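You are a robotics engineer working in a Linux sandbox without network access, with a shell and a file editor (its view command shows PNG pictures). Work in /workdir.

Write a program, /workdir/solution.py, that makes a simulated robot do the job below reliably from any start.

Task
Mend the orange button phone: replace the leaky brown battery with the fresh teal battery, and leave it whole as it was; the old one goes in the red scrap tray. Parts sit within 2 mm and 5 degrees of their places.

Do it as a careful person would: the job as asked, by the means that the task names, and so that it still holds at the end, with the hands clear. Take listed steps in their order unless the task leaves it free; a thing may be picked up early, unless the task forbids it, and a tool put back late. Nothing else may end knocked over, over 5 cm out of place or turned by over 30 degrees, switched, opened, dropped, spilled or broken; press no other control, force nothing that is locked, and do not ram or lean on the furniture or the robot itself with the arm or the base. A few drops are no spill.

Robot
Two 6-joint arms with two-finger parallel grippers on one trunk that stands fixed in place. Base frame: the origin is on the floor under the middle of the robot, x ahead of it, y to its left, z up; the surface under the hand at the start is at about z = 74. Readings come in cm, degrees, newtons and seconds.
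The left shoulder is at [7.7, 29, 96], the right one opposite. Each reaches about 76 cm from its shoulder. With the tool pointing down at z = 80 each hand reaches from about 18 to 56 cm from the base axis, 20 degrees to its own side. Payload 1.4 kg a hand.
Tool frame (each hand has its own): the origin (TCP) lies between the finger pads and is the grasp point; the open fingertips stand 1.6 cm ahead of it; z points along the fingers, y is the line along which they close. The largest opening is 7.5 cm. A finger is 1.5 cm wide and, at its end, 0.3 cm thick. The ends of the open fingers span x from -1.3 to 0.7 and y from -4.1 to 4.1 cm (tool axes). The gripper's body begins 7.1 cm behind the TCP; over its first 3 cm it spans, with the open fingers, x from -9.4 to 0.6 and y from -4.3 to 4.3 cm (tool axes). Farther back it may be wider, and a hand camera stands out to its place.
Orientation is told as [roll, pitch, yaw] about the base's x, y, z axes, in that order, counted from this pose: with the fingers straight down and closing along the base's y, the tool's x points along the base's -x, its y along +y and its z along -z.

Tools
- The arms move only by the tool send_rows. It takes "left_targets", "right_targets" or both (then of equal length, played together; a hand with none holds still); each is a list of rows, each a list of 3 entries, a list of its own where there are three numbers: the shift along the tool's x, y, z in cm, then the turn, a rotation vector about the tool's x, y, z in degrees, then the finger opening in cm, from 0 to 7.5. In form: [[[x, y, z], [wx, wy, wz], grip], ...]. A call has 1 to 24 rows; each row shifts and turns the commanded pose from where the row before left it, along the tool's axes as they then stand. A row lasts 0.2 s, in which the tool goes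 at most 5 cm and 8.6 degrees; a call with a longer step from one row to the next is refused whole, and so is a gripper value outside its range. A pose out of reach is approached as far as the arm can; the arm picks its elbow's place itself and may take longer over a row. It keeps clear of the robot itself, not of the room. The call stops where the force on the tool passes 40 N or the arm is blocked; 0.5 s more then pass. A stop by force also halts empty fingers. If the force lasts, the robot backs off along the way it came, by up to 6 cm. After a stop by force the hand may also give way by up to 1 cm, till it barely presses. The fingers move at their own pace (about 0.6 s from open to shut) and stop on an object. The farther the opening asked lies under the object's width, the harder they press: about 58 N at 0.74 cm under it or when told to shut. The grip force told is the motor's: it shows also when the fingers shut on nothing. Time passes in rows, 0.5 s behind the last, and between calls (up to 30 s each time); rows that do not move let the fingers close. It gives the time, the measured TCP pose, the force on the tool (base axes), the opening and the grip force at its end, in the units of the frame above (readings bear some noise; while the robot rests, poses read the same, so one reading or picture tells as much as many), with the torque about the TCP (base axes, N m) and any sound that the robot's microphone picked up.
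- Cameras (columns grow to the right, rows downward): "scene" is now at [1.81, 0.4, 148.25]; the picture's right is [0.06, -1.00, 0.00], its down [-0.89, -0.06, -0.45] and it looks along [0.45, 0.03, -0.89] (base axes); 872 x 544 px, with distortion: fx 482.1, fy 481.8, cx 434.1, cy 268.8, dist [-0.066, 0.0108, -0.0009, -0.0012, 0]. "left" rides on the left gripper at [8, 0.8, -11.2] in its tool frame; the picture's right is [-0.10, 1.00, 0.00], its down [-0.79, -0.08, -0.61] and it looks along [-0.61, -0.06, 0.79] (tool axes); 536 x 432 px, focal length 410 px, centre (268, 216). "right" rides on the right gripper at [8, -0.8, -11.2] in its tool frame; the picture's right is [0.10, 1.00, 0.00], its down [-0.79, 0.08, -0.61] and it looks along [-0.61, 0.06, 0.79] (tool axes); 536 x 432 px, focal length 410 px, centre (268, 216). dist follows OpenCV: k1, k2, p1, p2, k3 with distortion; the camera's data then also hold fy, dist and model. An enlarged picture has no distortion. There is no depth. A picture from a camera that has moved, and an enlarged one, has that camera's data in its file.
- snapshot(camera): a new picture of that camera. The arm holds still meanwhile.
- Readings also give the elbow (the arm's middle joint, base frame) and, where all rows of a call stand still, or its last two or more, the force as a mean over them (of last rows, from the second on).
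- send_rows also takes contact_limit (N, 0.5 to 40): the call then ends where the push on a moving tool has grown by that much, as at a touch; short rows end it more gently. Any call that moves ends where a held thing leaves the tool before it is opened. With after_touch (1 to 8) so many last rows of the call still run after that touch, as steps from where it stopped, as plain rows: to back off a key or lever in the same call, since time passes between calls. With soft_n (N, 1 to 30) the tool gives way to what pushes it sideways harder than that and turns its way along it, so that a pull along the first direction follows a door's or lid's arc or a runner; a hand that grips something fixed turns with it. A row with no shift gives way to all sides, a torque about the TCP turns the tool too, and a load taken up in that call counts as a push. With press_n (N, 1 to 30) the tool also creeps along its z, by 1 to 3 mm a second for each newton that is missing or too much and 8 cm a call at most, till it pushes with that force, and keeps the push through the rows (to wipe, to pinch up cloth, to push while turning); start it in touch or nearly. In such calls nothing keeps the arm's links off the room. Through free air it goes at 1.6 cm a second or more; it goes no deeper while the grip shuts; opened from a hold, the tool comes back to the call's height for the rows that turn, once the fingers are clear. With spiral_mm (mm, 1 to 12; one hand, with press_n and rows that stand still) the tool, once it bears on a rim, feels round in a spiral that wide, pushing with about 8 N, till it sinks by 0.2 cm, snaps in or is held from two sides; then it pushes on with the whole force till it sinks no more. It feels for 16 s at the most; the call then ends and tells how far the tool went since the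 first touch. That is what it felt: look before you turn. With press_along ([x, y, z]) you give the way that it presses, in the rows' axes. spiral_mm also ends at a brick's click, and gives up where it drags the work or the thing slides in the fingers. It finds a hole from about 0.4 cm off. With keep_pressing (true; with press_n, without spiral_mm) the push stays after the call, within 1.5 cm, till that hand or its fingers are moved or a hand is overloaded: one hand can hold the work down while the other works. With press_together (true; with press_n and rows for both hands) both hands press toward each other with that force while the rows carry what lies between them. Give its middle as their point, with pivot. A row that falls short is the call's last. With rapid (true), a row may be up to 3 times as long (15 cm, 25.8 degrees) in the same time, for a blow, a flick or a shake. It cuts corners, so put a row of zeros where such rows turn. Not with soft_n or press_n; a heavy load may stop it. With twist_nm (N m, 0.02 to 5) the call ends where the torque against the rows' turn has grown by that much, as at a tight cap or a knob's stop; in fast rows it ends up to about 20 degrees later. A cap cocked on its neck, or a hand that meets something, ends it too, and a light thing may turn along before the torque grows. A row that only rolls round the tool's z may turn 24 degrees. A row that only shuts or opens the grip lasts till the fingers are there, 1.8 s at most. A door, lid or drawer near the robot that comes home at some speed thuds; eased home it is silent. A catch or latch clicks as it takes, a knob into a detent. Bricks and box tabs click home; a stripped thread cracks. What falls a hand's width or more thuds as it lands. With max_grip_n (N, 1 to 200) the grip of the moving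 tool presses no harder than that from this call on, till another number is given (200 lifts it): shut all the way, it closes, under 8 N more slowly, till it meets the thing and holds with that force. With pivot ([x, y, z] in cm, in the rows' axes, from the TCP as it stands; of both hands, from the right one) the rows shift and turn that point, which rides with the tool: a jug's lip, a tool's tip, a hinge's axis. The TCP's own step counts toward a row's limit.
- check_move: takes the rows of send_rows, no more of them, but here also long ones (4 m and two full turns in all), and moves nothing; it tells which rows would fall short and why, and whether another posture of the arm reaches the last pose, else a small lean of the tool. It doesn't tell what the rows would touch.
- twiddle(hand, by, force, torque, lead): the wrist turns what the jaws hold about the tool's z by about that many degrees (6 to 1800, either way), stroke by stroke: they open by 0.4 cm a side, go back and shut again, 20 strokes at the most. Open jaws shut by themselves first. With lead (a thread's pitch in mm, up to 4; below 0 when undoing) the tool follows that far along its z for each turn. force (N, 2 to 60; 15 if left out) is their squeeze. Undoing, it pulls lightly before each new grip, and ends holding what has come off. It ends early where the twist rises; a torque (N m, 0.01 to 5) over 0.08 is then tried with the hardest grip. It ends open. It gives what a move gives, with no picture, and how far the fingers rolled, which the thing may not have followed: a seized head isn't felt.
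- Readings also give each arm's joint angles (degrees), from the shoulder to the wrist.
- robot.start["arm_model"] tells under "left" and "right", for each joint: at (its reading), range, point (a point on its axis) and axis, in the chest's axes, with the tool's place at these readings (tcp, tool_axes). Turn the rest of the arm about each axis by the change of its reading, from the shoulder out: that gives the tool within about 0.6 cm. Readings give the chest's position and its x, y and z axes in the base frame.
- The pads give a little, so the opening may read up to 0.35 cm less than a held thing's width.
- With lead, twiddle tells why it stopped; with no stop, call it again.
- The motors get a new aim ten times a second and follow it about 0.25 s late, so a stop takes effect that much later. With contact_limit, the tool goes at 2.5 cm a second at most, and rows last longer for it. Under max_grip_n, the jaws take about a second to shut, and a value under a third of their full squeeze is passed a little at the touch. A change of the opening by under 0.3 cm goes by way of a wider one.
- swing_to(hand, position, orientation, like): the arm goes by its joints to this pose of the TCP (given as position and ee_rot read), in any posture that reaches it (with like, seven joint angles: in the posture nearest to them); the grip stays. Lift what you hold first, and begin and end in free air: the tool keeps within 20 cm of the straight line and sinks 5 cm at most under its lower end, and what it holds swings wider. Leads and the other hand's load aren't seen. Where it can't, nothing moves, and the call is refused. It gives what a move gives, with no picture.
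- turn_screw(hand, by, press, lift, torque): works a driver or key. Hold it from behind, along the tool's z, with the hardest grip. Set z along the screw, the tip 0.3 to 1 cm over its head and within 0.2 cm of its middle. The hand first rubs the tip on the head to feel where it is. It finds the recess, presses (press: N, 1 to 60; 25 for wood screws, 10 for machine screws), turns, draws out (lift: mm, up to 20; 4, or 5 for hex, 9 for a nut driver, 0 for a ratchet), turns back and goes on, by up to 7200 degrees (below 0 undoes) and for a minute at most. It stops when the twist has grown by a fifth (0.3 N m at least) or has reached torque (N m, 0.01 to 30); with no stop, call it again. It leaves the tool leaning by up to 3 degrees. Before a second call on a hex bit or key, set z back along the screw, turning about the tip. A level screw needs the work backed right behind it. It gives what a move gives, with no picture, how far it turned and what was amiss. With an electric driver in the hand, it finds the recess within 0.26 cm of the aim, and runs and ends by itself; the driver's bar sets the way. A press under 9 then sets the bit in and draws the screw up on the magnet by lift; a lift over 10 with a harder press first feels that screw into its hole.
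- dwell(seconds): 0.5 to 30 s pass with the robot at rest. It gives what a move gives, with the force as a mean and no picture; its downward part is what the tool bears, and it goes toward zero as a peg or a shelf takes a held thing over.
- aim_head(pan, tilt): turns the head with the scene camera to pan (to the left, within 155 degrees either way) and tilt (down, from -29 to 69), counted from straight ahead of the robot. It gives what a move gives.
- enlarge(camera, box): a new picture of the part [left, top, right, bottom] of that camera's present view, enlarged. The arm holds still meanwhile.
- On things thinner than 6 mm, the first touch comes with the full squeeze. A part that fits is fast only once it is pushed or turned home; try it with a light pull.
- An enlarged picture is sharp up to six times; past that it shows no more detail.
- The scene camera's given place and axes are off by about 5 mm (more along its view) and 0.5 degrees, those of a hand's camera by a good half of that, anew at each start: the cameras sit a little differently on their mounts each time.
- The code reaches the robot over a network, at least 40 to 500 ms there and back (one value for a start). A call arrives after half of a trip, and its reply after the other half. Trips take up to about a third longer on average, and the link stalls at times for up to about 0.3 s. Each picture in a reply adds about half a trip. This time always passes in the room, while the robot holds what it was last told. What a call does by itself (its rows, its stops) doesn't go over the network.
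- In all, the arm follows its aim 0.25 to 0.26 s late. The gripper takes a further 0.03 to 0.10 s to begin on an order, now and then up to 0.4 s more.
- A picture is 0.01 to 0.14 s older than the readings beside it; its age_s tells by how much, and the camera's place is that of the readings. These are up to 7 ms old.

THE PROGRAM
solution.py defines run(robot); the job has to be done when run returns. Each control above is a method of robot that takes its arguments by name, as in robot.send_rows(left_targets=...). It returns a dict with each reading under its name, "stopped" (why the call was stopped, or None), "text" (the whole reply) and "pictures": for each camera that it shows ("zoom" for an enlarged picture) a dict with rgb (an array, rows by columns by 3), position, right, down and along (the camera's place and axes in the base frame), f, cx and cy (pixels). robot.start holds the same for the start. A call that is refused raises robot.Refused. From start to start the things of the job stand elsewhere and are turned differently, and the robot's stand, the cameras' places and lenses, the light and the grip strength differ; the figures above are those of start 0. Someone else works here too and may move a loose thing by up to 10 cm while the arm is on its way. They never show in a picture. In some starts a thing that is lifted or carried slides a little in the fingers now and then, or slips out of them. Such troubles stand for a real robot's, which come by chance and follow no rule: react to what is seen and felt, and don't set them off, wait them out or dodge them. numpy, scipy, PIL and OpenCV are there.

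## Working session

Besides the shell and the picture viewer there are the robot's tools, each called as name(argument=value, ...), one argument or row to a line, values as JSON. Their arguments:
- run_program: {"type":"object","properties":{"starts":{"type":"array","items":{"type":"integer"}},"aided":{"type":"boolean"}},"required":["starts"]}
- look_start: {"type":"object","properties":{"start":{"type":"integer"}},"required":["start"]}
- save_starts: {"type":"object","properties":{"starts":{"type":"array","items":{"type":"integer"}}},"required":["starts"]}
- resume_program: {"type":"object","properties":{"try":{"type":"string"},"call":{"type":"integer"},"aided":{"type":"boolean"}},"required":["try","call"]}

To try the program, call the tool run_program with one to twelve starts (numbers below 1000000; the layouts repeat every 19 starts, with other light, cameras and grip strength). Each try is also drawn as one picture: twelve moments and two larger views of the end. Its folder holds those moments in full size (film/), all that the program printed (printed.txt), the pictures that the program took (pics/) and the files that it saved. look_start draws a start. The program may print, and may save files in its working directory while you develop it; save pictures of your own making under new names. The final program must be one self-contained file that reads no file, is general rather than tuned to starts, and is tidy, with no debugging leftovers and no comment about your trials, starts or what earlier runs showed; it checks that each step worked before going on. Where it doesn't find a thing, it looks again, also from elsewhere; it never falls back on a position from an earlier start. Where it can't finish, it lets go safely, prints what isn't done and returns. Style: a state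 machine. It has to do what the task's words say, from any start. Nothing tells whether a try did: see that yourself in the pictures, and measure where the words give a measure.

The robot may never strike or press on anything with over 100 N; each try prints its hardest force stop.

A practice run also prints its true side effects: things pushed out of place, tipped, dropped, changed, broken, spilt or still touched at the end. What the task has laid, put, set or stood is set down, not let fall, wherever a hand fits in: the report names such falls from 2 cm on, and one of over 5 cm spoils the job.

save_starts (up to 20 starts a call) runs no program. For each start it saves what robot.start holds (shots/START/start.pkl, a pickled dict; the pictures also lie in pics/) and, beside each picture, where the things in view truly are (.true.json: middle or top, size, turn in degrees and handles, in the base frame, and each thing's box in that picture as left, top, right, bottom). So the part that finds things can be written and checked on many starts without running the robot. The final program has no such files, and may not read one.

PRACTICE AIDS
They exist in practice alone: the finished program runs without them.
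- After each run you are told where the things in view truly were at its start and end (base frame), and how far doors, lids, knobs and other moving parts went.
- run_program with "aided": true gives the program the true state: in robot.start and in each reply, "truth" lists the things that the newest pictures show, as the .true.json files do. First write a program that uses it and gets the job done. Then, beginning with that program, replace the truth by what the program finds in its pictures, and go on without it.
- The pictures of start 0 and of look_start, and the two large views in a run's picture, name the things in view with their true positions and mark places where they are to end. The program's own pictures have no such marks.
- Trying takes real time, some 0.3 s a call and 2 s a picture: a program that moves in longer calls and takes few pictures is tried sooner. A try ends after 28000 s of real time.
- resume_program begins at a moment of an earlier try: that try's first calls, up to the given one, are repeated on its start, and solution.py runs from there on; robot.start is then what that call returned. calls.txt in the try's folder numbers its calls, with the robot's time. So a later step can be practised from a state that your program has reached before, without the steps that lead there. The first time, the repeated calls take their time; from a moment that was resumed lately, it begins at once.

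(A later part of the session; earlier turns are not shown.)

```bash
cd /workdir && ls; cat dev/mk.sh; wc -l src/*.py; cat src/b_robot.py
```

```text
__pycache__
dev
log.txt
pics
runs
shots
solution.py
src
start0
v
#!/bin/bash
cd /workdir; cat src/a_vision.py src/b_robot.py src/c_task.py "$@" > solution.py; python3 -m py_compile solution.py && wc -l solution.py
  516 src/a_vision.py
  477 src/b_robot.py
  450 src/c_task.py
 1443 total


# ---------------------------------------------------------------- the robot

DOWN = frame(np.diag([-1.0, 1.0, -1.0]))
HOVER = 5.0
# The head's pan and tilt: at the bench, then to either side.
GAZES = ((0, 62), (25, 58), (-25, 58))
# An upward force beyond the joints' friction.
TOUCH = 6.0

# Tool axes. Balls are x, y, z, radius; a finger's y counts outward from its pad.
FINGER_BALLS = np.array([[0, 0.2, 1.1, 0.55], [-0.4, 0.3, 0, 0.9], [-0.5, 0.7, -1.8, 1.1], [-2.2, 0.5, -1.6, 0.9],
                         [-0.7, 1.1, -3.8, 1.3], [-3.8, 0.9, -3.4, 1.1], [-0.8, 1.2, -6, 1.5], [-3.4, 1.2, -6, 1.5],
                         [-5.8, 1.2, -5.6, 1.5], [-7.6, 1.2, -6.8, 1.5]])
BODY_BALLS = np.array([[x, y, -8.6, 2.0] for x in (-1, -4.4, -7.8) for y in (-2.9, 0, 2.9)]
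                      + [[-4.4, 0, z, 3.5] for z in (-11, -14, -17)]
                      + [[2, 0, -11, 1.3], [5, 0, -12.5, 1.5], [8.7, 0, -12, 2.2]])
KNUCKLE = [[0.55, 0.85, -1.1], [0.55, 0, -1.1], [-3.1, 0, -1.1]]
FINGER_HULLS = np.array([[[0.55, 0, 1.7], [0.55, 0.35, 1.7], [-0.6, -0.05, 1.7], *KNUCKLE],
                         [*KNUCKLE, [0.6, 2.5, -5.2], [0.6, 2.5, -7], [-8, 0, -6.5]]])
BODY_HULL = np.array(list(product((-9.4, 0.5), (-6, 6), (-6.15, -8))))
# The plate that the arms stand on: its front edge, and its lower and upper face.
STAND_FRONT, STAND_LOW, STAND_HIGH = 15.2, 79.0, 85.3
# How far each joint's command must lead before the joint overcomes its friction, in degrees.
SLACK = np.array([0.11, 0.29, 0.12, 0.1, 0.14, 0.13])


def astride(depth, pitch=0.0):
    """The tool's pose in a part's frame, with the fingertips this deep beside it and the wrist pitched back."""
    return shift(z=-depth) @ turn(y=-pitch) @ DOWN @ shift(-0.1 - min(pitch / 30, 0.45), 0, -1.6)


def has_moved(before, after):
    error = offset(after, before)
    return norm(error[:2]) > 3 or abs(error[5]) > 20


def still(thing, before, after):
    """The newer pose, provided that the thing lies about where it did."""
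    if has_moved(before, after):
        raise Trouble(f"the {thing.name} has moved")
    return after


def gap(balls, others):
    return (norm(balls[:, None, :3] - others[None, :, :3], axis=2) - balls[:, None, 3] - others[None, :, 3]).min()


# ease is 1 for a well bent elbow. A nearly straight one is unsteady, and a folded one stiff.
Posture = namedtuple("Posture", "balls ease")


class Arm:
    """The arm's kinematics and bulk."""

    def __init__(self, model, chest):
        self.moving = [i for i, axis in enumerate(model["axis"]) if np.any(axis)]
        self.start, self.limits = (np.array(model[key])[self.moving] for key in ("at", "range"))
        axes, points = (np.array(model[key])[self.moving] for key in ("axis", "point"))
        self.axes = axes @ chest[:3, :3].T / norm(axes, axis=1, keepdims=True)
        self.points = place(chest, points)
        self.tool = chest @ frame(Rotation.from_matrix(np.transpose(model["tool_axes"])).as_matrix(), model["tcp"])
        self.neighbour = None  # the other arm's balls when it is parked
        self.leaflet = FAR_AWAY

    def forward(self, joints):
        """The tool's pose, the joints' places, and the tool's shift and turn for a degree of each joint."""
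        link, points, axes = np.eye(4), [], []
        turns = Rotation.from_rotvec(self.axes * (joints - self.start)[:, None], degrees=True).as_matrix()
        for rotation, point, axis in zip(turns, self.points, self.axes):
            link = link @ frame(rotation, point - rotation @ point)
            points.append(place(link, point))
            axes.append(link[:3, :3] @ axis)
        pose = link @ self.tool
        return pose, np.array(points), np.c_[np.radians(np.cross(axes, pose[:3, 3] - points)), axes].T

    def solve(self, goal):
        """Joint angles for this pose, clear of their limits and of a stretched elbow, or None."""
        joints, (low, high) = self.start, self.limits.T
        for _ in range(25):
            pose, _, slopes = self.forward(joints)
            error = offset(goal, pose)
            if abs(error).max() < 0.01:
                return joints if min(*(joints - low), *(high - joints)) > 6 and joints[2] > 32 else None
            step = np.linalg.solve(slopes.T @ slopes + 1e-4 * np.eye(6), slopes.T @ error)
            joints = np.clip(joints + step * min(1, 25 / abs(step).max()), low, high)
        return None

    def balls(self, joints, opening):
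        """Balls that enclose the hand and the forearm."""
        pose, points, _ = self.forward(joints)
        finger = FINGER_BALLS + [0, opening / 2, 0, 0]
        hand = np.vstack([finger, finger * [1, -1, 1, 1], BODY_BALLS])
        hand[:, :3] = place(pose, hand[:, :3])
        elbow, wrist, base = points[2], points[3], place(pose, [-4.4, 0, -16.6])
        motor = base + 6 * (points[4] - base) / norm(points[4] - base)
        forearm = [[*(wrist + share * (elbow - wrist)), 4.2] for share in np.linspace(0.2, 1, 5)]
        return np.vstack([hand, [*motor, 3.9], [*(motor + wrist) / 2, 4], [*wrist, 4.8], forearm])

    def before_leaflet(self, balls):
        return (distance_from(self.leaflet, balls[:, :3]) - balls[:, 3]).min()

    def posture(self, goal, opening):
        """The arm at this pose, or None where that is out of reach or too near the robot's stand or the leaflet."""
        joints = self.solve(goal)
        if joints is None:
            return None
        balls = self.balls(joints, opening)
        x, _, z, radius = balls.T
        to_stand = np.hypot(np.maximum(x - STAND_FRONT, 0), z - z.clip(STAND_LOW, STAND_HIGH)) - radius
        if to_stand.min() < 0.7 or self.before_leaflet(balls) < 2:
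            return None
        return Posture(balls, np.interp(joints[2], (30, 65, 130, 170), (0, 1, 1, 0.3)))

    def ease(self, goal):
        """How well the arm works at this pose and above it, clear of the parked one: from 0 (not at all) to 1."""
        if abs(heading(goal @ DOWN)) > 100:
            return 0
        least = 1
        for height in (0, HOVER):
            posture = self.posture(shift(z=height) @ goal, 5)
            if posture is None or gap(posture.balls, self.neighbour) < 2:
                return 0
            least = min(least, posture.ease)
        return least


class Link:
    """Calls the robot. Keeps its newest readings, its cameras' gains and what was last heard of the cover's catch."""

    def __init__(self, robot):
        self.robot, self.readings, self.gains, self.catch = robot, robot.start, {}, None

    def act(self, control, **arguments):
        try:
            self.readings = getattr(self.robot, control)(**arguments)
        except self.robot.Refused as refusal:
            raise Trouble(f"the robot refused a move: {refusal}") from refusal
        heard = " ".join(text for text in self.readings["text"].splitlines() if text.startswith("heard"))
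        self.catch = [self.catch, *re.findall("snap|pop", heard)][-1]
        return self.readings

    def picture(self, camera, box=None):
        if box is None:
            picture = self.robot.snapshot(camera=camera)["pictures"][camera]
        else:
            picture = self.robot.enlarge(camera=camera, box=[float(edge) for edge in box])["pictures"]["zoom"]
        return {**picture, "rgb": np.minimum(picture["rgb"] * self.gains.get(camera, 1), 255)}


class Hand:
    """One arm with its gripper and camera. part is what it holds, and hold that part's pose in the tool's frame."""

    def __init__(self, link, name):
        self.link, self.name, self.side = link, name, 1 if name == "left" else -1
        start = link.readings
        self.arm = Arm(start["arm_model"][name], frame(np.transpose(start["chest axes"]), start["chest position"]))
        self.rest = shift(24, 34 * self.side, TABLE + 23) @ turn(z=20 * self.side) @ DOWN
        self.asked_opening, self.part, self.hold, self.mount, self.other = 7.5, None, np.eye(4), None, None
        self.slack, self.way_out, self.hover_height = np.zeros(6), None, HOVER

    def pair_with(self, other):
        self.other, self.arm.neighbour = other, other.arm.posture(other.rest, 7.5).balls

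    @property
    def pose(self):
        readings = self.link.readings
        axes = Rotation.from_euler("xyz", readings[f"{self.name}_ee_rot"], degrees=True).as_matrix()
        return frame(axes, readings[f"{self.name}_position"]) @ DOWN

    @property
    def opening(self):
        return self.link.readings[f"{self.name}_width"]

    @property
    def upthrust(self):
        return self.link.readings[f"{self.name}_ft_force"][2]

    @property
    def grip_depth(self):
        """How far the fingertips reach below the top of the held part."""
        return -place(inv(self.hold), [[0.55, 0, 1.6], [-0.3, 0, 1.6]])[:, 2].min()

    @property
    def joints(self):
        return np.array(self.link.readings[f"{self.name}_joint angles"])[self.arm.moving]

    @property
    def balls(self):
        return self.arm.balls(self.joints, self.opening)

    # Moving

    def send(self, steps, **options):
        """Play steps of (shift, turn)."""
        rows = [[list(map(float, step[:3])), list(map(float, step[3:])), self.asked_opening] for step in steps]
        reply = self.link.act("send_rows", **{f"{self.name}_targets": rows}, **options)
        if self.part and self.opening < self.part.size[1] - 0.8:
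            lost, self.part = self.part, None
            raise Trouble(f"the {lost.name} left the fingers")
        if reply["stopped"]:
            raise Trouble(f"the {self.name} arm was stopped: {reply['stopped']}")

    def move(self, goal, pace=2.5, rests=0):
        """One straight move from the read pose to the goal, plus the slack of the joints that turn back."""
        slopes = self.arm.forward(self.joints)[2]
        turns = np.linalg.lstsq(slopes, offset(goal, self.pose), rcond=None)[0]
        before, self.slack = self.slack, np.where(abs(turns) > 0.03, np.sign(turns) * SLACK, self.slack)
        way = to_six(inv(self.pose) @ displaced(goal, slopes @ (self.slack - before)))
        count = int(max(norm(way[:3]) / pace, norm(way[3:]) / 7)) + 1
        steps = [np.r_[turn(*way[3:] * i / count)[:3, :3].T @ way[:3], way[3:]] / count for i in range(count)]
        steps += [np.zeros(6)] * rests
        for first in range(0, len(steps), 24):
            self.send(steps[first:first + 24])

    def relax(self):
        """Take back the slack, which the joints would slowly creep through."""
        lead, self.slack = self.arm.forward(self.joints)[2] @ self.slack, np.zeros(6)
        self.send([to_six(inv(self.pose) @ displaced(self.pose, -lead))])

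    def nudge(self, goal):
        """A slow, fine move. Small errors are corrected only in part, which keeps the arm from hunting."""
        error = offset(goal, self.pose)
        self.move(displaced(self.pose, error * np.where(abs(error) < 0.25, 0.7, 1)), 0.7, rests=2)

    def go(self, goal, pace=2.5, within=1.0):
        """Move till the soft arm has arrived. Where it hunts, correct less and ask for less."""
        for share, allowed in ((1, within), (1, within), (0.6, within), (0.6, 2 * within), (1, 2 * within)):
            self.move(displaced(self.pose, share * offset(goal, self.pose)), pace)
            error = offset(self.pose, goal)
            if norm(error[:3]) < allowed and norm(error[3:]) < 4:
                return
        raise Trouble(f"the {self.name} arm did not get to its goal")

    def rise(self, height, pace=1.0):
        self.go(shift(z=height) @ self.pose, pace, within=0.7)

    def jaws(self, opening, rows=2, **options):
        self.asked_opening = float(opening)
        self.send(np.zeros((rows, 6)), **options)

    def press(self, force, down, rows=12, slide=(0, 0, 0), **options):
        """Push along a direction of the base frame, and slide so far meanwhile."""
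        down, slide = np.array([down / norm(down), slide]) @ self.pose[:3, :3]
        self.send([np.r_[slide / rows, 0, 0, 0]] * rows, press_n=force, press_along=down.tolist(), **options)

    def lift_off(self):
        """Take back any push, which the soft arm has stored in its command, and rise just clear without dragging."""
        start = self.pose
        for _ in range(12):
            self.move(shift(*(start - self.pose)[:2, 3], 1) @ self.pose, 0.4)
            if self.pose[2, 3] > start[2, 3] + 0.8:
                return
        raise Trouble(f"the {self.name} hand does not come free")

    def park(self):
        if self.way_out is not None:
            way_out, self.way_out = self.way_out, None
            self.lift_off()
            self.go(way_out, 1.0)
        if norm(self.pose[:3, 3] - self.rest[:3, 3]) > 3:
            if self.pose[2, 3] < TABLE + 7:
                self.rise(TABLE + 8.5 - self.pose[2, 3])
            self.go(self.rest, 3.5, within=2)

    # Seeing

    def calibrate(self):
        """Find the camera's place and colour cast from its own open fingers, which need a bright ground."""
        for x, y, opening in ((0, 0, 7.5), (9, 5, 5.0), (9, -12, 7.5), (16, -4, 5.0)):
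            self.asked_opening = opening
            self.go(shift(x, y * self.side) @ self.rest, 3.5, within=2)
            self.jaws(opening)
            view = View(self.link.picture(self.name))
            view.pose = inv(self.pose) @ view.pose
            edges = finger_edges(self.opening)
            fingers = fit(view, lambda eye: edges, np.eye(4), (50, *WIDE), (1, 1, 1, 0.3, 0.3, 0.3))
            if fingers.quality > GOOD:
                self.mount = inv(fingers.pose) @ view.pose
                view = self.look()
                self.link.gains.setdefault(self.name, white_balance(view.rgb[view.hidden > 0], sheen=0.05))
                return
        raise Trouble(f"the {self.name} camera does not show its fingers clearly")

    def look(self):
        """A view with the robot and the held part masked. It also notes how the part now sits in the fingers."""
        pose = self.pose
        view = View(self.link.picture(self.name), pose @ self.mount)
        view.hide(place(pose, BODY_HULL))
        for hull, side in product(FINGER_HULLS, (1, -1)):
            view.hide(place(pose, (hull + [0, self.opening / 2, 0]) * [1, side, 1]))
        view.hide_balls(self.other.balls)
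        if self.part:
            held = follow(view, self.part, pose @ self.hold, HELD)
            if held.quality < FAIR:
                slips = (pose @ turn(y=angle) @ self.hold @ shift(x)
                         for angle, x in product((0, 12, -12, 25, -25, 45, -45), (0, 0.6, -0.6)))
                slipped = best_of(fit(view, model, slip, WIDE, SLIPPED) for slip in slips for model in self.part.models)
                held = slipped if slipped.quality > held.quality + 0.08 else held
            if held.quality < POOR:
                raise Trouble(f"the {self.part.name} is not seen properly in the fingers")
            self.hold = inv(pose) @ held.pose
            view.hide(corners_of(self.part, pose @ self.hold))
        return view

    def seek(self, thing, guess, view=None):
        """Find a thing around where it was last seen."""
        view = view or self.look()
        near = improve(view, thing, follow(view, thing, guess, UNSURE))
        found = best_of(chain([near], search(view, thing, guess[:3, 3], 14)))
        if found.quality < GOOD:
            raise Trouble(f"the {self.name} hand does not see the {thing.name}")
        return found.pose

    def track(self, thing, last, view=None):
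        """The thing's pose now. While the other hand grips the phone it may hide it, but also keeps it in place."""
        view = view or self.look()
        found = follow(view, thing, last, TRACKED)
        if found.quality > FAIR:
            return found.pose
        return last if self.other.part else self.seek(thing, last, view)

    # Moving by sight

    def hover(self, thing, guess, spot_on_it):
        """Go over a thing and give its pose as this hand sees it."""
        self.go(shift(z=self.hover_height) @ guess @ spot_on_it, within=1.5)
        return self.seek(thing, guess)

    def align(self, thing, pose, spot_on_it, tolerance):
        """Bring the tool to a pose in the thing's frame, within a tolerance along each of that frame's axes."""
        for _ in range(10):
            self.nudge(pose @ spot_on_it)
            if self.upthrust > TOUCH:
                self.lift_off()
                raise Blocked(f"something is in the fingers' way at the {thing.name}")
            pose = still(thing, pose, self.track(thing, pose))
            error = offset(inv(pose) @ self.pose, spot_on_it)
            if np.all(abs(error[:3]) < tolerance) and norm(error[3:]) < 2:
                return pose
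        if np.all(abs(error[:3]) < 2 * np.array(tolerance)):
            return pose
        raise Trouble(f"the {self.name} hand does not settle at the {thing.name}")

    def straddle(self, part, thing, pose, grip):
        """Bring the open fingers down on both sides of a part. The pose and the grip are those of the thing seen."""
        self.asked_opening = part.size[1] + (1.0 if part is COVER else 0.7)
        pose = self.align(thing, pose, shift(z=1.1) @ grip, (0.35, 0.17, 0.3))
        pose = self.align(thing, pose, grip, (0.3, 0.25, 0.1))
        self.relax()
        return pose

    def draw(self, part, pose, grip, way):
        """Draw a part along under the shut fingertips."""
        self.jaws(0, 3, max_grip_n=20)
        pose = self.align(part, pose, shift(z=0.8) @ grip, (0.3, 0.3, 0.3))
        self.press(3, -pose[:3, 2], 7)
        self.press(3, -pose[:3, 2], 16, slide=pose[:3, :3] @ way)
        self.lift_off()

    def clasp(self, part, pose, force):
        """Close on the part, which centres it between the fingers."""
        self.jaws(0, 6, max_grip_n=force)
        if abs(self.opening - part.size[1]) > 0.4:
            raise Trouble(f"the fingers closed to {self.opening:.1f} cm, not on the {part.name}")
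        seen = inv(self.pose) @ pose
        self.part, self.hold = part, shift(y=-seen[1, 3]) @ seen
        self.look()

    def release(self):
        """Open wider than the phone, so that the fingers cannot take hold of it."""
        self.part = None
        self.jaws(OPEN.size[1] + 1, 4)

    def ease_off(self):
        """Open only a little till the fingertips are clear: one that bears on the phone would drag it along."""
        width, self.part = self.part.size[1], None
        self.jaws(width + 0.45, 4)
        self.lift_off()
        self.release()

    def carry(self, goal, height):
        """Take the held part to above the goal, with its underside at this height."""
        for over, pace in ((self.pose @ self.hold, 0.6), (goal, 1.5)):
            lift = height - corners_of(self.part, over)[:, 2].min()
            self.go(shift(z=lift) @ over @ inv(self.hold), pace, within=0.5)
            self.look()

    def seat(self, phone, home, rim, play, landed):
        """Lower the held part by sight into the phone, from the height rim on within this play of its home.

        It is done at the height landed. Where the part comes down on an edge, it is lifted and lined up anew, once.
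        """
        stalled, last_height, lifted = 0, np.inf, False
        for _ in range(30):
            phone = still(OPEN, phone, self.track(OPEN, phone))
            error = offset(inv(phone) @ self.pose @ self.hold, home)
            height, tilt = error[2], abs(error[3:]).max()
            inside = np.all(abs(error[:2]) < 2 * np.array(play)) and tilt < 4
            on_line = np.all(abs(error[:2]) < np.add(play, 0.3 * max(height - rim - 0.2, 0))) and tilt < 1.5
            sinking = on_line or inside and height < rim - 0.2
            stalled = stalled + 1 if sinking and last_height - 0.05 < height < rim + 0.2 else 0
            stuck, last_height = stalled > 2 or self.upthrust > TOUCH, height
            if inside and height < (landed + 0.15 if stalled > 1 or stuck else landed) or self.link.catch == "snap":
                return phone
            if stuck and lifted:
                break
            if stuck:
                self.lift_off()
                lifted = True
            else:
                target = min(height - 0.35, rim + 0.3) if sinking else rim + 0.3
                self.nudge(phone @ shift(z=target) @ home @ inv(self.hold))
        self.lift_off()
        raise Trouble(f"the {self.part.name} does not go into its place")

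    def lower(self):
        """Lower the held part till it rests: it then pushes back, or the soft arm no longer follows its command."""
        stalled = 0
        with suppress(Trouble):
            for _ in range(20):
                before = self.pose[2, 3]
                self.move(shift(z=-0.5) @ self.pose, 0.4)
                stalled = stalled + 1 if before - self.pose[2, 3] < 0.17 else 0
                if stalled == 3 or self.upthrust > TOUCH:
                    break
            self.move(shift(z=0.3 * max(stalled, 0.6)) @ self.pose, 0.4)

    def set_down(self):
        self.lower()
        pose = self.pose @ self.hold
        self.release()
        self.rise(HOVER)
        return pose


class Head:
    """The scene camera."""

    def __init__(self, link, hands):
        self.link, self.hands = link, hands

    def aim(self, pan, tilt):
        self.link.act("aim_head", pan=pan, tilt=tilt)

    def calibrate(self):
        """Find the camera's colour cast from the grey plate that the arms stand on."""
        self.aim(*GAZES[0])
        x, y = np.mgrid[STAND_FRONT - 12:STAND_FRONT - 2:0.5, -18:18:0.5]
        view = self.look()
        plate = view.sample(view.project(np.stack([x, y, 0 * x + STAND_HIGH], -1)))
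        self.link.gains.setdefault("scene", white_balance(plate))

    def look(self, box=None):
        view = View(self.link.picture("scene", box))
        for hand in self.hands:
            view.hide_balls(hand.balls)
        return view

    def find(self, thing, view, hints=()):
        """The thing's pose or None. Hints and colour suggest places; the edges in a close view must agree."""
        suggested = (each for each in spot(view, thing, (BENCH_MIDDLE, 0, TABLE + thing.top), *BENCH_HALF)
                     if each.pose[0, 3] > NEAREST and distance_from(self.hands[0].arm.leaflet, each.pose[:3, 3]) > 0)
        if not thing.models:
            return next((each.pose for each in suggested if each.quality > 0.55), None)
        size = np.array(view.hidden.shape[::-1])
        for rough in [*hints, *(each.pose for each in islice(suggested, 8))]:
            corner = np.clip(view.project(rough[:3, 3]) - size / 10, 0, size * 4 / 5)
            close = self.look([*corner, *(corner + size / 5)])
            pose, quality = best_of(chain([recognise(close, thing, rough)], search(close, thing, rough[:3, 3], 8, 1)))
            plausible = quality > FAIR and lean(pose) < 45 and abs(pose[2, 3] - rough[2, 3]) < 3.5
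            if plausible and has_colour(close, thing, pose):
                eye, sight = close.pose[:3, 3], pose[:3, 3] - close.pose[:3, 3]
                axes = pose if thing in PARTS and lean(pose) > 10 else turn(z=heading(pose))
                return frame(axes[:3, :3], eye + sight * (rough[2, 3] - eye[2]) / sight[2])
        return None
```

```bash
cd /workdir && cat src/c_task.py | head -420
```

```text
# ---------------------------------------------------------------- planning

# How deep the fingertips go beside each part, and how hard they squeeze it.
GRIP_DEPTH = {COVER: 0.45, OLD: 0.3, FRESH: 0.3}
SQUEEZE = {COVER: 25, OLD: 20, FRESH: 20}
# How high a carried part's underside passes above the phone's top, without and with the tray on its way.
OVER_PHONE, OVER_TRAY = 1.2, 2.0


def within(pose, thing, thing_pose, margin):
    """Whether the pose lies over the thing's footprint, grown by this margin."""
    return np.all(abs((inv(thing_pose) @ pose)[:2, 3]) < np.array(thing.size[:2]) / 2 + margin)


def fingertip_on_head(side, yaw, slant, azimuth):
    """The pose, in the phone's frame, of shut fingers that lean in from one side to hold the head down."""
    leaning = turn(z=azimuth * side) @ turn(y=slant) @ turn(z=(yaw - azimuth) * side)
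    return shift(3.0, 0.6 * side) @ leaning @ DOWN @ shift(z=-1.6)


def plan_opening(hands, phone, tray):
    """The hand that lifts the cover, its grip, and the other hand's pose on the head, with most room around them."""
    plans = []
    for lifter in hands:
        holder = lifter.other
        grips = [(pitch, shift(0.7) @ astride(0.65, pitch)) for pitch in (16, 22, 28, 35)]
        grips = [(pitch, grip, lifter.arm.posture(phone @ BACK @ grip, 5)) for pitch, grip in grips
                 if lifter.arm.ease(phone @ BACK @ grip)]
        for yaw, slant, azimuth in product((-45, -30, -15, 0, 15, 30), (42, 48, 55), (30, 45, 65, 85, 100, 115)):
            touch = fingertip_on_head(holder.side, yaw, slant, azimuth)
            if not (grips and 55 < azimuth - yaw < 125 and holder.arm.ease(phone @ touch)):
                continue
            holding, holder_ease = holder.arm.posture(phone @ touch, 0)
            body = holding[holding[:, 3] > 1.2]
            floor = [TABLE + (4 if within(shift(*ball[:3]), TRAY, tray, ball[3] + 1) else 2) for ball in body]
            headroom = (body[:, 2] - body[:, 3] - floor).min()
            room = 2 * min(headroom, 1) + 0.6 * min(holder.arm.before_leaflet(holding), 5)
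            for pitch, grip, (lifting, lifter_ease) in grips:
                between = min(gap(lifting[lifting[:, 3] > 0.95], holding), 3)
                merit = room + between + 1.5 * (holder_ease + lifter_ease) - 0.03 * (slant + abs(pitch - 28))
                if between > 0.3:
                    plans.append((merit, lifter, grip, touch))
    if not plans:
        raise Trouble("the two hands cannot both reach the phone")
    return max(plans, key=itemgetter(0))[1:]


Grasp = namedtuple("Grasp", "ease pitch hand grip")


def grasps_of(hands, part, tilt=0.0, off_centre=0.0):
    """All the ways in which a hand might grip a part. Leaning forward is a last resort, close to the robot's stand."""
    depth = GRIP_DEPTH[part] * (1 - tilt / 90)
    return [Grasp(1 if pitch >= 0 else 0.25, pitch, hand, shift(off_centre) @ turn(z=way) @ astride(depth, pitch))
            for way, pitch, hand in product((0, 180), (0, 12, 25, -12), hands)]


def easiest_goal(hand, grip, goals):
    """The ease and the goal that suits this grip best; earlier goals are preferred."""
    return max(((hand.arm.ease(goal @ grip) * 0.97 ** i, goal) for i, goal in enumerate(goals)), key=itemgetter(0))


def reaching(grasps, poses, leeway=1):
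    """Those of the grasps that reach one of these poses, the easiest and most upright first."""
    rated = (grasp._replace(ease=min(grasp.ease, leeway * easiest_goal(grasp.hand, grasp.grip, poses)[0]))
             for grasp in grasps)
    return sorted((each for each in rated if each.ease), key=lambda each: -each.ease * (1 - each.pitch / 250))


def way_off_walls(part, pose, phone, tray):
    """The way, in its own frame, to draw a part beside which the phone or the tray's wall leaves a finger no room."""
    for thing, where, length, margin in ((OPEN, phone, 0.6, 0), (TRAY, tray, 2.5, 1.2)):
        beside = [shift(x, side * (part.size[1] / 2 + 0.5)) for x in (-length, 0, length) for side in (1, -1)]
        taken = [point[:3, 3] for point in beside if within(pose @ point, thing, where, margin)
                 and not (thing is TRAY and within(pose @ point, thing, where, -1.8))]
        if taken:
            way = -np.sum(taken, 0) - (0.01, 0, 0)
            return 4 * way / norm(way)
    return None


# ---------------------------------------------------------------- the job

State = Enum("State", "PREPARE SURVEY LIFT_COVER FIND_PART DRAW_CLEAR TAKE_PART PUT_ASIDE SCRAP_OLD SEAT_FRESH "
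                      "SEAT_COVER FASTEN_COVER INSPECT RECOVER GIVE_UP DONE")
DELIVERY = {OLD: State.SCRAP_OLD, FRESH: State.SEAT_FRESH, COVER: State.SEAT_COVER}
HOME = {FRESH: BAY, COVER: BACK}
MOST_TROUBLES, MOST_IN_ONE_STAGE = 30, 8
# Where a stage keeps failing, the hands look from these heights in turn.
HOVER_HEIGHTS = (HOVER, HOVER, HOVER - 1.2, HOVER + 1.5)


class Repair:
    """The job as a state machine. Each state has a method of its name, which gives the next state."""

    def __init__(self, robot):
        self.link = Link(robot)
        self.hands = right, left = Hand(self.link, "right"), Hand(self.link, "left")
        right.pair_with(left)
        left.pair_with(right)
        self.head = Head(self.link, self.hands)
        self.hand = right  # the one at work
        self.overview = self.phone = self.tray = None
        self.to_do = [OLD, FRESH, COVER]  # the parts that have yet to get to their places
        self.closed, self.cover_aside = True, False
        self.part = self.look = COVER  # the part in work, and what it looks like where it lies
        self.place = self.way = None  # its pose, and the way to draw it clear
        self.blocked = self.drawn = 0  # how often that part could not be gripped, and was drawn clear
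        self.troubles, self.failed = Counter(), None

    def step(self, state):
        try:
            return getattr(self, state.name.lower())()
        except Trouble as trouble:
            print(f"  trouble: {trouble}")
            self.failed, stage = state, (state, len(self.to_do))
            self.troubles[stage] += 1
            self.blocked += isinstance(trouble, Blocked)
            for hand in self.hands:
                hand.hover_height = HOVER_HEIGHTS[self.troubles[stage] % len(HOVER_HEIGHTS)]
            hopeless = sum(self.troubles.values()) >= MOST_TROUBLES or self.troubles[stage] >= MOST_IN_ONE_STAGE
            return State.GIVE_UP if hopeless else State.RECOVER

    # Helpers

    def locate(self, *things, hints=()):
        """The first of these things that is found, and its pose. The head looks round, then the hands do."""
        for hand in self.hands:
            hand.park()
        for pan, tilt in GAZES:
            self.head.aim(pan, tilt)
            view = self.head.look()
            self.overview = self.overview if pan else view
            for thing in things:
                pose = self.head.find(thing, view, hints)
                if pose is not None:
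                    return thing, pose
        for hand, y in product(self.hands, (28, 8)):
            hand.other.park()
            hand.go(shift(38, y * hand.side, TABLE + 14) @ DOWN, within=2)
            view = hand.look()
            for thing in things:
                seen = best_of(search(view, thing, (36, y * hand.side, TABLE + thing.top), 20))
                if seen.quality > GOOD:
                    hand.park()
                    return thing, seen.pose
        raise Trouble(f"the {things[0].name} is nowhere to be seen")

    def find_phone(self):
        """Whether the phone is closed, and its pose. A fallen part may hide it, or only make it look closed."""
        try:
            look, pose = self.locate(CLOSED, OPEN)
        except Trouble:
            if self.link.catch == "pop" and within(self.locate(self.part)[1], OPEN, self.phone, 3):
                return False, self.phone
            raise
        if look is OPEN:
            self.link.catch = "pop"
        else:
            self.cover_aside = False
        return self.link.catch != "pop", pose

    def goals_for(self, part):
        if part is OLD:
            return [shift(*self.tray[:2, 3], TABLE + 1) @ shift(-nearer) @ turn(z=yaw + way)
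                    for nearer, yaw, way in product((0, 2), (0, -25, 25, -50, 50), (0, 180))]
        return [self.phone @ HOME[part]]

    def delivering(self, part, grasps):
        """Those of the grasps that reach the part's goal. The tray calls for less precision than the phone."""
        return reaching(grasps, self.goals_for(part), leeway=2 if part is OLD else 1)

    def resting_place(self, part, grasps, shunned=()):
        """One of the grasps, and a free place that it reaches and from which some hand can take the part onward."""
        points = [point for point in free_places(self.overview, self.phone, self.hand.arm.leaflet)
                  if all(apart(shift(*point), other) > 7 for other in shunned)]
        spread = points[::len(points) // 150 + 1]
        onward = self.delivering(part, grasps_of(self.hands, part))
        aligned, any_way = heading(self.phone) + np.array([0, 30, -30]), (0, 45, -45, 90, -90)
        for least, some, yaws in ((0.7, points[:100], aligned), (0.3, spread, aligned), (0, spread, any_way)):
            now, later = ([grasp for grasp in each if grasp.ease > least] for each in (grasps, onward))
            for grasp, point, yaw in product(now if later else (), some, yaws):
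                pose = shift(*point) @ shift(z=part.size[2]) @ turn(z=yaw)
                if all(any(each.ease > least for each in reaching(either, [pose])) for either in ([grasp], later)):
                    return grasp, pose
        raise Trouble(f"no hand can take the {part.name} to a free place")

    def choose_grasp(self, part, pose):
        """A grasp and the state that follows: straight to the goal, or else by way of a free place."""
        grasps = reaching(grasps_of(self.hands, part, lean(pose), (0, -1.2, 1.2)[self.blocked % 3]), [pose])
        hides_phone = part is not OLD and within(pose, OPEN, self.phone, 2)
        if part is self.to_do[0] and not hides_phone and (direct := self.delivering(part, grasps)):
            return direct[0], DELIVERY[part]
        return self.resting_place(part, grasps)[0], State.PUT_ASIDE

    def way_clear(self, part, pose):
        """The way, in its own frame, to draw a part so that the fingers fit beside it, or None.

        A part on the phone or one that leans is better gripped as it is, since drawing could flip it.
        """
        if within(pose, OPEN, self.phone, 0) or lean(pose) > 5 and self.blocked < 3 or self.drawn > 3:
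            return None
        way = way_off_walls(part, pose, self.phone, self.tray)
        if way is None and self.blocked:
            strips = (pose @ shift(y=side * (part.size[1] / 2 + 1)) for side in (1, -1))
            bare_left, bare_right = (self.overview.share("table", strip, 2, 0.5) for strip in strips)
            way = (0, np.copysign(4, bare_left - bare_right), 0) if abs(bare_left - bare_right) > 0.4 else None
        if self.blocked > 2 or way is not None and self.drawn % 3 == 2:
            return -np.copysign(6, (inv(pose) @ self.phone)[0, 3]), 0, 0
        return way

    def carry(self, goal):
        start = self.hand.pose @ self.hand.hold
        way = [shift(*point) for point in np.linspace(start[:3, 3], goal[:3, 3], 20)]
        room = OVER_TRAY if any(within(point, TRAY, self.tray, 6) for point in way) else OVER_PHONE
        self.hand.carry(goal, self.phone[2, 3] + room)

    def carry_to_phone(self, spot_on_it):
        """Bring the held part over the phone, also where that has been moved meanwhile."""
        for _ in range(3):
            self.carry(self.phone @ spot_on_it)
            before, self.phone = self.phone, self.hand.track(OPEN, self.phone)
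            if apart(before, self.phone) < 1.5:
                return
            if not self.hand.arm.ease(self.phone @ spot_on_it @ inv(self.hand.hold)):
                break
        raise Trouble("the phone has moved out of the hand's reach")

    def cover_error(self):
        """How far the held cover is from its place."""
        self.phone = self.hand.track(OPEN, self.phone)
        return offset(inv(self.phone) @ self.hand.pose @ self.hand.hold, BACK)

    def pull_cover(self):
        """Pull in small steps, each of which undoes the soft arm's drift, and stop before the phone comes along."""
        hand, start, risen = self.hand, self.hand.pose, 0
        for _ in range(6):
            if self.link.catch == "pop" or risen > 1:
                break
            hand.move(shift(z=risen + 0.9) @ start, 0.3)
            risen = hand.pose[2, 3] - start[2, 3]
        if self.link.catch != "pop" and self.cover_error()[2] < 0.6:
            raise Trouble("the cover does not come off")

    def check_battery(self):
        """Make sure, from close above, that the fresh battery lies flat in its bay."""
        view = self.hand.look()
        self.phone = self.hand.track(OPEN, self.phone, view)
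        fresh = follow(view, FRESH, self.phone @ BAY, TRACKED)
        error = offset(inv(self.phone) @ fresh.pose, BAY) if fresh.quality > FAIR else np.full(6, np.inf)
        if np.any(abs(error - (0, 0, -0.15, 0, 0, 0)) > (0.25, 0.14, 0.3, 1.8, 1.8, 2)):
            self.to_do = [FRESH, COVER]
            raise Trouble("the fresh battery does not lie in its bay")

    # States

    def prepare(self):
        for hand in self.hands:
            hand.calibrate()
            hand.park()
        self.head.calibrate()
        return State.SURVEY

    def survey(self):
        """With both hands out of the way, see how things stand."""
        _, self.tray = self.locate(TRAY)
        leaflet = find_leaflet(self.overview)
        for hand in self.hands:
            hand.arm.leaflet = leaflet
        if OLD in self.to_do and self.cover_aside and holds_old_battery(self.overview, self.tray):
            self.to_do.remove(OLD)
        self.closed, self.phone = self.find_phone()
        if self.closed and FRESH in self.to_do:
            return State.LIFT_COVER
        if self.closed and COVER in self.to_do:
            self.to_do.remove(COVER)
        return State.FIND_PART if self.to_do else State.INSPECT

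    def lift_cover(self):
        """One fingertip holds the phone's head down while the other hand pulls the cover off its catch."""
        lifter, grip, touch = plan_opening(self.hands, self.phone, self.tray)
        self.hand, holder, self.part, self.cover_aside = lifter, lifter.other, COVER, False
        holder.asked_opening, lifter.asked_opening = 5.0, 7.3
        standby = shift(2, 4 * holder.side) @ touch
        held = still(CLOSED, self.phone, holder.hover(CLOSED, self.phone, standby))
        holder.jaws(0, 3, max_grip_n=20)
        self.phone = still(CLOSED, self.phone, lifter.hover(CLOSED, self.phone, BACK @ grip))
        self.phone = lifter.straddle(COVER, CLOSED, self.phone, BACK @ grip)
        lifter.clasp(COVER, self.phone @ BACK, 45)
        held = holder.track(CLOSED, held)
        holder.way_out = shift(z=HOVER) @ held @ standby
        holder.go(held @ shift(0.5, 0, 1.5) @ touch, 1.0)
        held = holder.align(CLOSED, held, shift(z=0.5) @ touch, (0.3, 0.4, 0.4))
        force = min(14 + 3 * self.troubles[State.LIFT_COVER, len(self.to_do)], 23)
        holder.press(force, held[:3, :3] @ (-0.05, 0.2 * holder.side, -1), 20, keep_pressing=True)
        self.pull_cover()
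        for x, y in ((-0.2, 0), (-0.5, 3.5)):
            lifter.go(self.phone @ shift(x, y * lifter.side, 2.3) @ BACK @ inv(lifter.hold), 0.7)
        holder.park()
        self.link.catch = "pop"
        return State.PUT_ASIDE

    def find_part(self):
        """Find the next part; first, though, a cover that lies astray. See whether the fingers fit beside it."""
        part = self.to_do[0] if self.closed or self.cover_aside else COVER
        look, hints = part, [self.phone @ BAY] if part is OLD and not self.closed else []
        if part is COVER and self.overview.share("orange", self.phone @ BACK, 3, 2) > 0.5:
            look, hints = COVER_ON_PHONE, [self.phone @ BACK]
        self.look, self.place = self.locate(look, hints=hints)
        self.part, self.way = part, self.way_clear(part, self.place)
        return State.TAKE_PART if self.way is None else State.DRAW_CLEAR

    def draw_clear(self):
        part, pose = self.part, self.place
        self.blocked, self.drawn = 0, self.drawn + 1
        grasps = reaching(reaching(grasps_of(self.hands, part, lean(pose)), [pose]), [pose @ shift(*self.way)])
        if not grasps:
            return State.TAKE_PART
        _, _, self.hand, grip = grasps[0]
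        self.hand.asked_opening = 5.0
        self.hand.draw(part, still(part, pose, self.hand.hover(part, pose, grip)), grip, self.way)
        return State.SURVEY

    def take_part(self):
        part, pose = self.part, self.place
        for _ in range(3):
            (_, _, hand, grip), following = self.choose_grasp(part, pose)
            self.hand = hand
            hand.other.park()
            hand.asked_opening = part.size[1] + 2.5
            if following in (State.SEAT_FRESH, State.SEAT_COVER):
                self.phone = still(OPEN, self.phone, hand.hover(OPEN, self.phone, HOME[part] @ grip))
                if part is COVER:
                    self.check_battery()
            guess, pose = pose, hand.hover(self.look, pose, grip)
            if not has_moved(guess, pose):
                self.cover_aside = self.cover_aside and part is not COVER
                hand.clasp(part, hand.straddle(part, self.look, pose, grip), SQUEEZE[part])
                self.blocked = self.drawn = 0
                return following
        raise Trouble(f"the {part.name} does not stay in one place")

    def put_aside(self):
        hand, part, shunned = self.hand, self.hand.part, []
        for _ in range(4):
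            _, goal = self.resting_place(part, [Grasp(1, 0, hand, inv(hand.hold))], shunned)
            self.carry(goal)
            if hand.look().share("table", goal @ shift(z=-part.size[2]), 4.2, 3.2) > 0.85:
                hand.set_down()
                self.cover_aside = self.cover_aside or part is COVER
                return State.SURVEY
            shunned.append(goal)
        raise Trouble(f"there is no free place for the {part.name}")

    def scrap_old(self):
        hand = self.hand
        for _ in range(4):
            ease, goal = easiest_goal(hand, inv(hand.hold), self.goals_for(OLD))
            if not ease:
                break
            self.carry(goal)
            view, rim = hand.look(), shift(z=TRAY.size[2] - 1) @ goal
            if view.share("red", rim, 4.2, 3.7) > 0.95:
                laid = hand.set_down()
                if not within(hand.track(OLD, laid), OLD, laid, 0):
                    raise Trouble("the old battery has not stayed in the tray")
                self.to_do.remove(OLD)
                return State.SURVEY
            seen = next(spot(view, TRAY, rim[:3, 3], 16, 16, least=0.1), None)
            if seen is None:
                break
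            self.tray = seen.pose
        raise Trouble("the tray is no longer where the hand can get at it")

    def seat_fresh(self):
        """The battery goes down till it lies in the bay or the fingertips stand on the bay's walls."""
        self.carry_to_phone(BAY)
        landed = np.clip(self.hand.grip_depth - 0.17, 0.15, 0.33)
        self.phone = self.hand.seat(self.phone, BAY, rim=0.6, play=(0.14, 0.12), landed=landed)
        self.hand.ease_off()
        self.hand.rise(2)
        self.check_battery()
        self.to_do.remove(FRESH)
        return State.SURVEY

    def seat_cover(self):
        """The cover comes down a little short of the phone's head, so that it cannot catch on it."""
        self.carry_to_phone(shift(-1) @ BACK)
        self.phone = self.hand.seat(self.phone, shift(-0.25) @ BACK, rim=0.8, play=(0.22, 0.16), landed=0.3)
        return State.FASTEN_COVER

    def fasten_cover(self):
        """Slide the cover home. Unless its catch is heard by then, press it and try it with a light pull."""
        hand, start = self.hand, self.phone
        for _ in range(4):
            if self.link.catch == "snap":
                break
            error = self.cover_error()
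            if apart(self.phone, start) > 1.2 or norm(error[:2]) > 1.2 or abs(error[5]) > 6:
                raise Trouble("the cover does not slide home")
            hand.nudge(self.phone @ shift(z=-0.1) @ BACK @ inv(hand.hold))
        if self.link.catch != "snap":
            hand.press(min(9 + 4 * self.troubles[State.FASTEN_COVER, len(self.to_do)], 17), -self.phone[:3, 2])
            hand.lift_off()
            if self.link.catch != "snap" and abs(self.cover_error()[2]) > 0.2:
                raise Trouble("the cover's catch does not take")
            self.link.catch = "snap"
            hand.lower()
        hand.release()
        hand.rise(3)
        return State.SURVEY

    def inspect(self):
        if not holds_old_battery(self.overview, self.tray) and not within(self.locate(OLD)[1], TRAY, self.tray, -1):
            self.to_do.append(OLD)
            raise Trouble("the old battery is not in the tray")
        print("The phone has its fresh battery and is closed; the old battery is in the scrap tray.")
        return State.DONE
```

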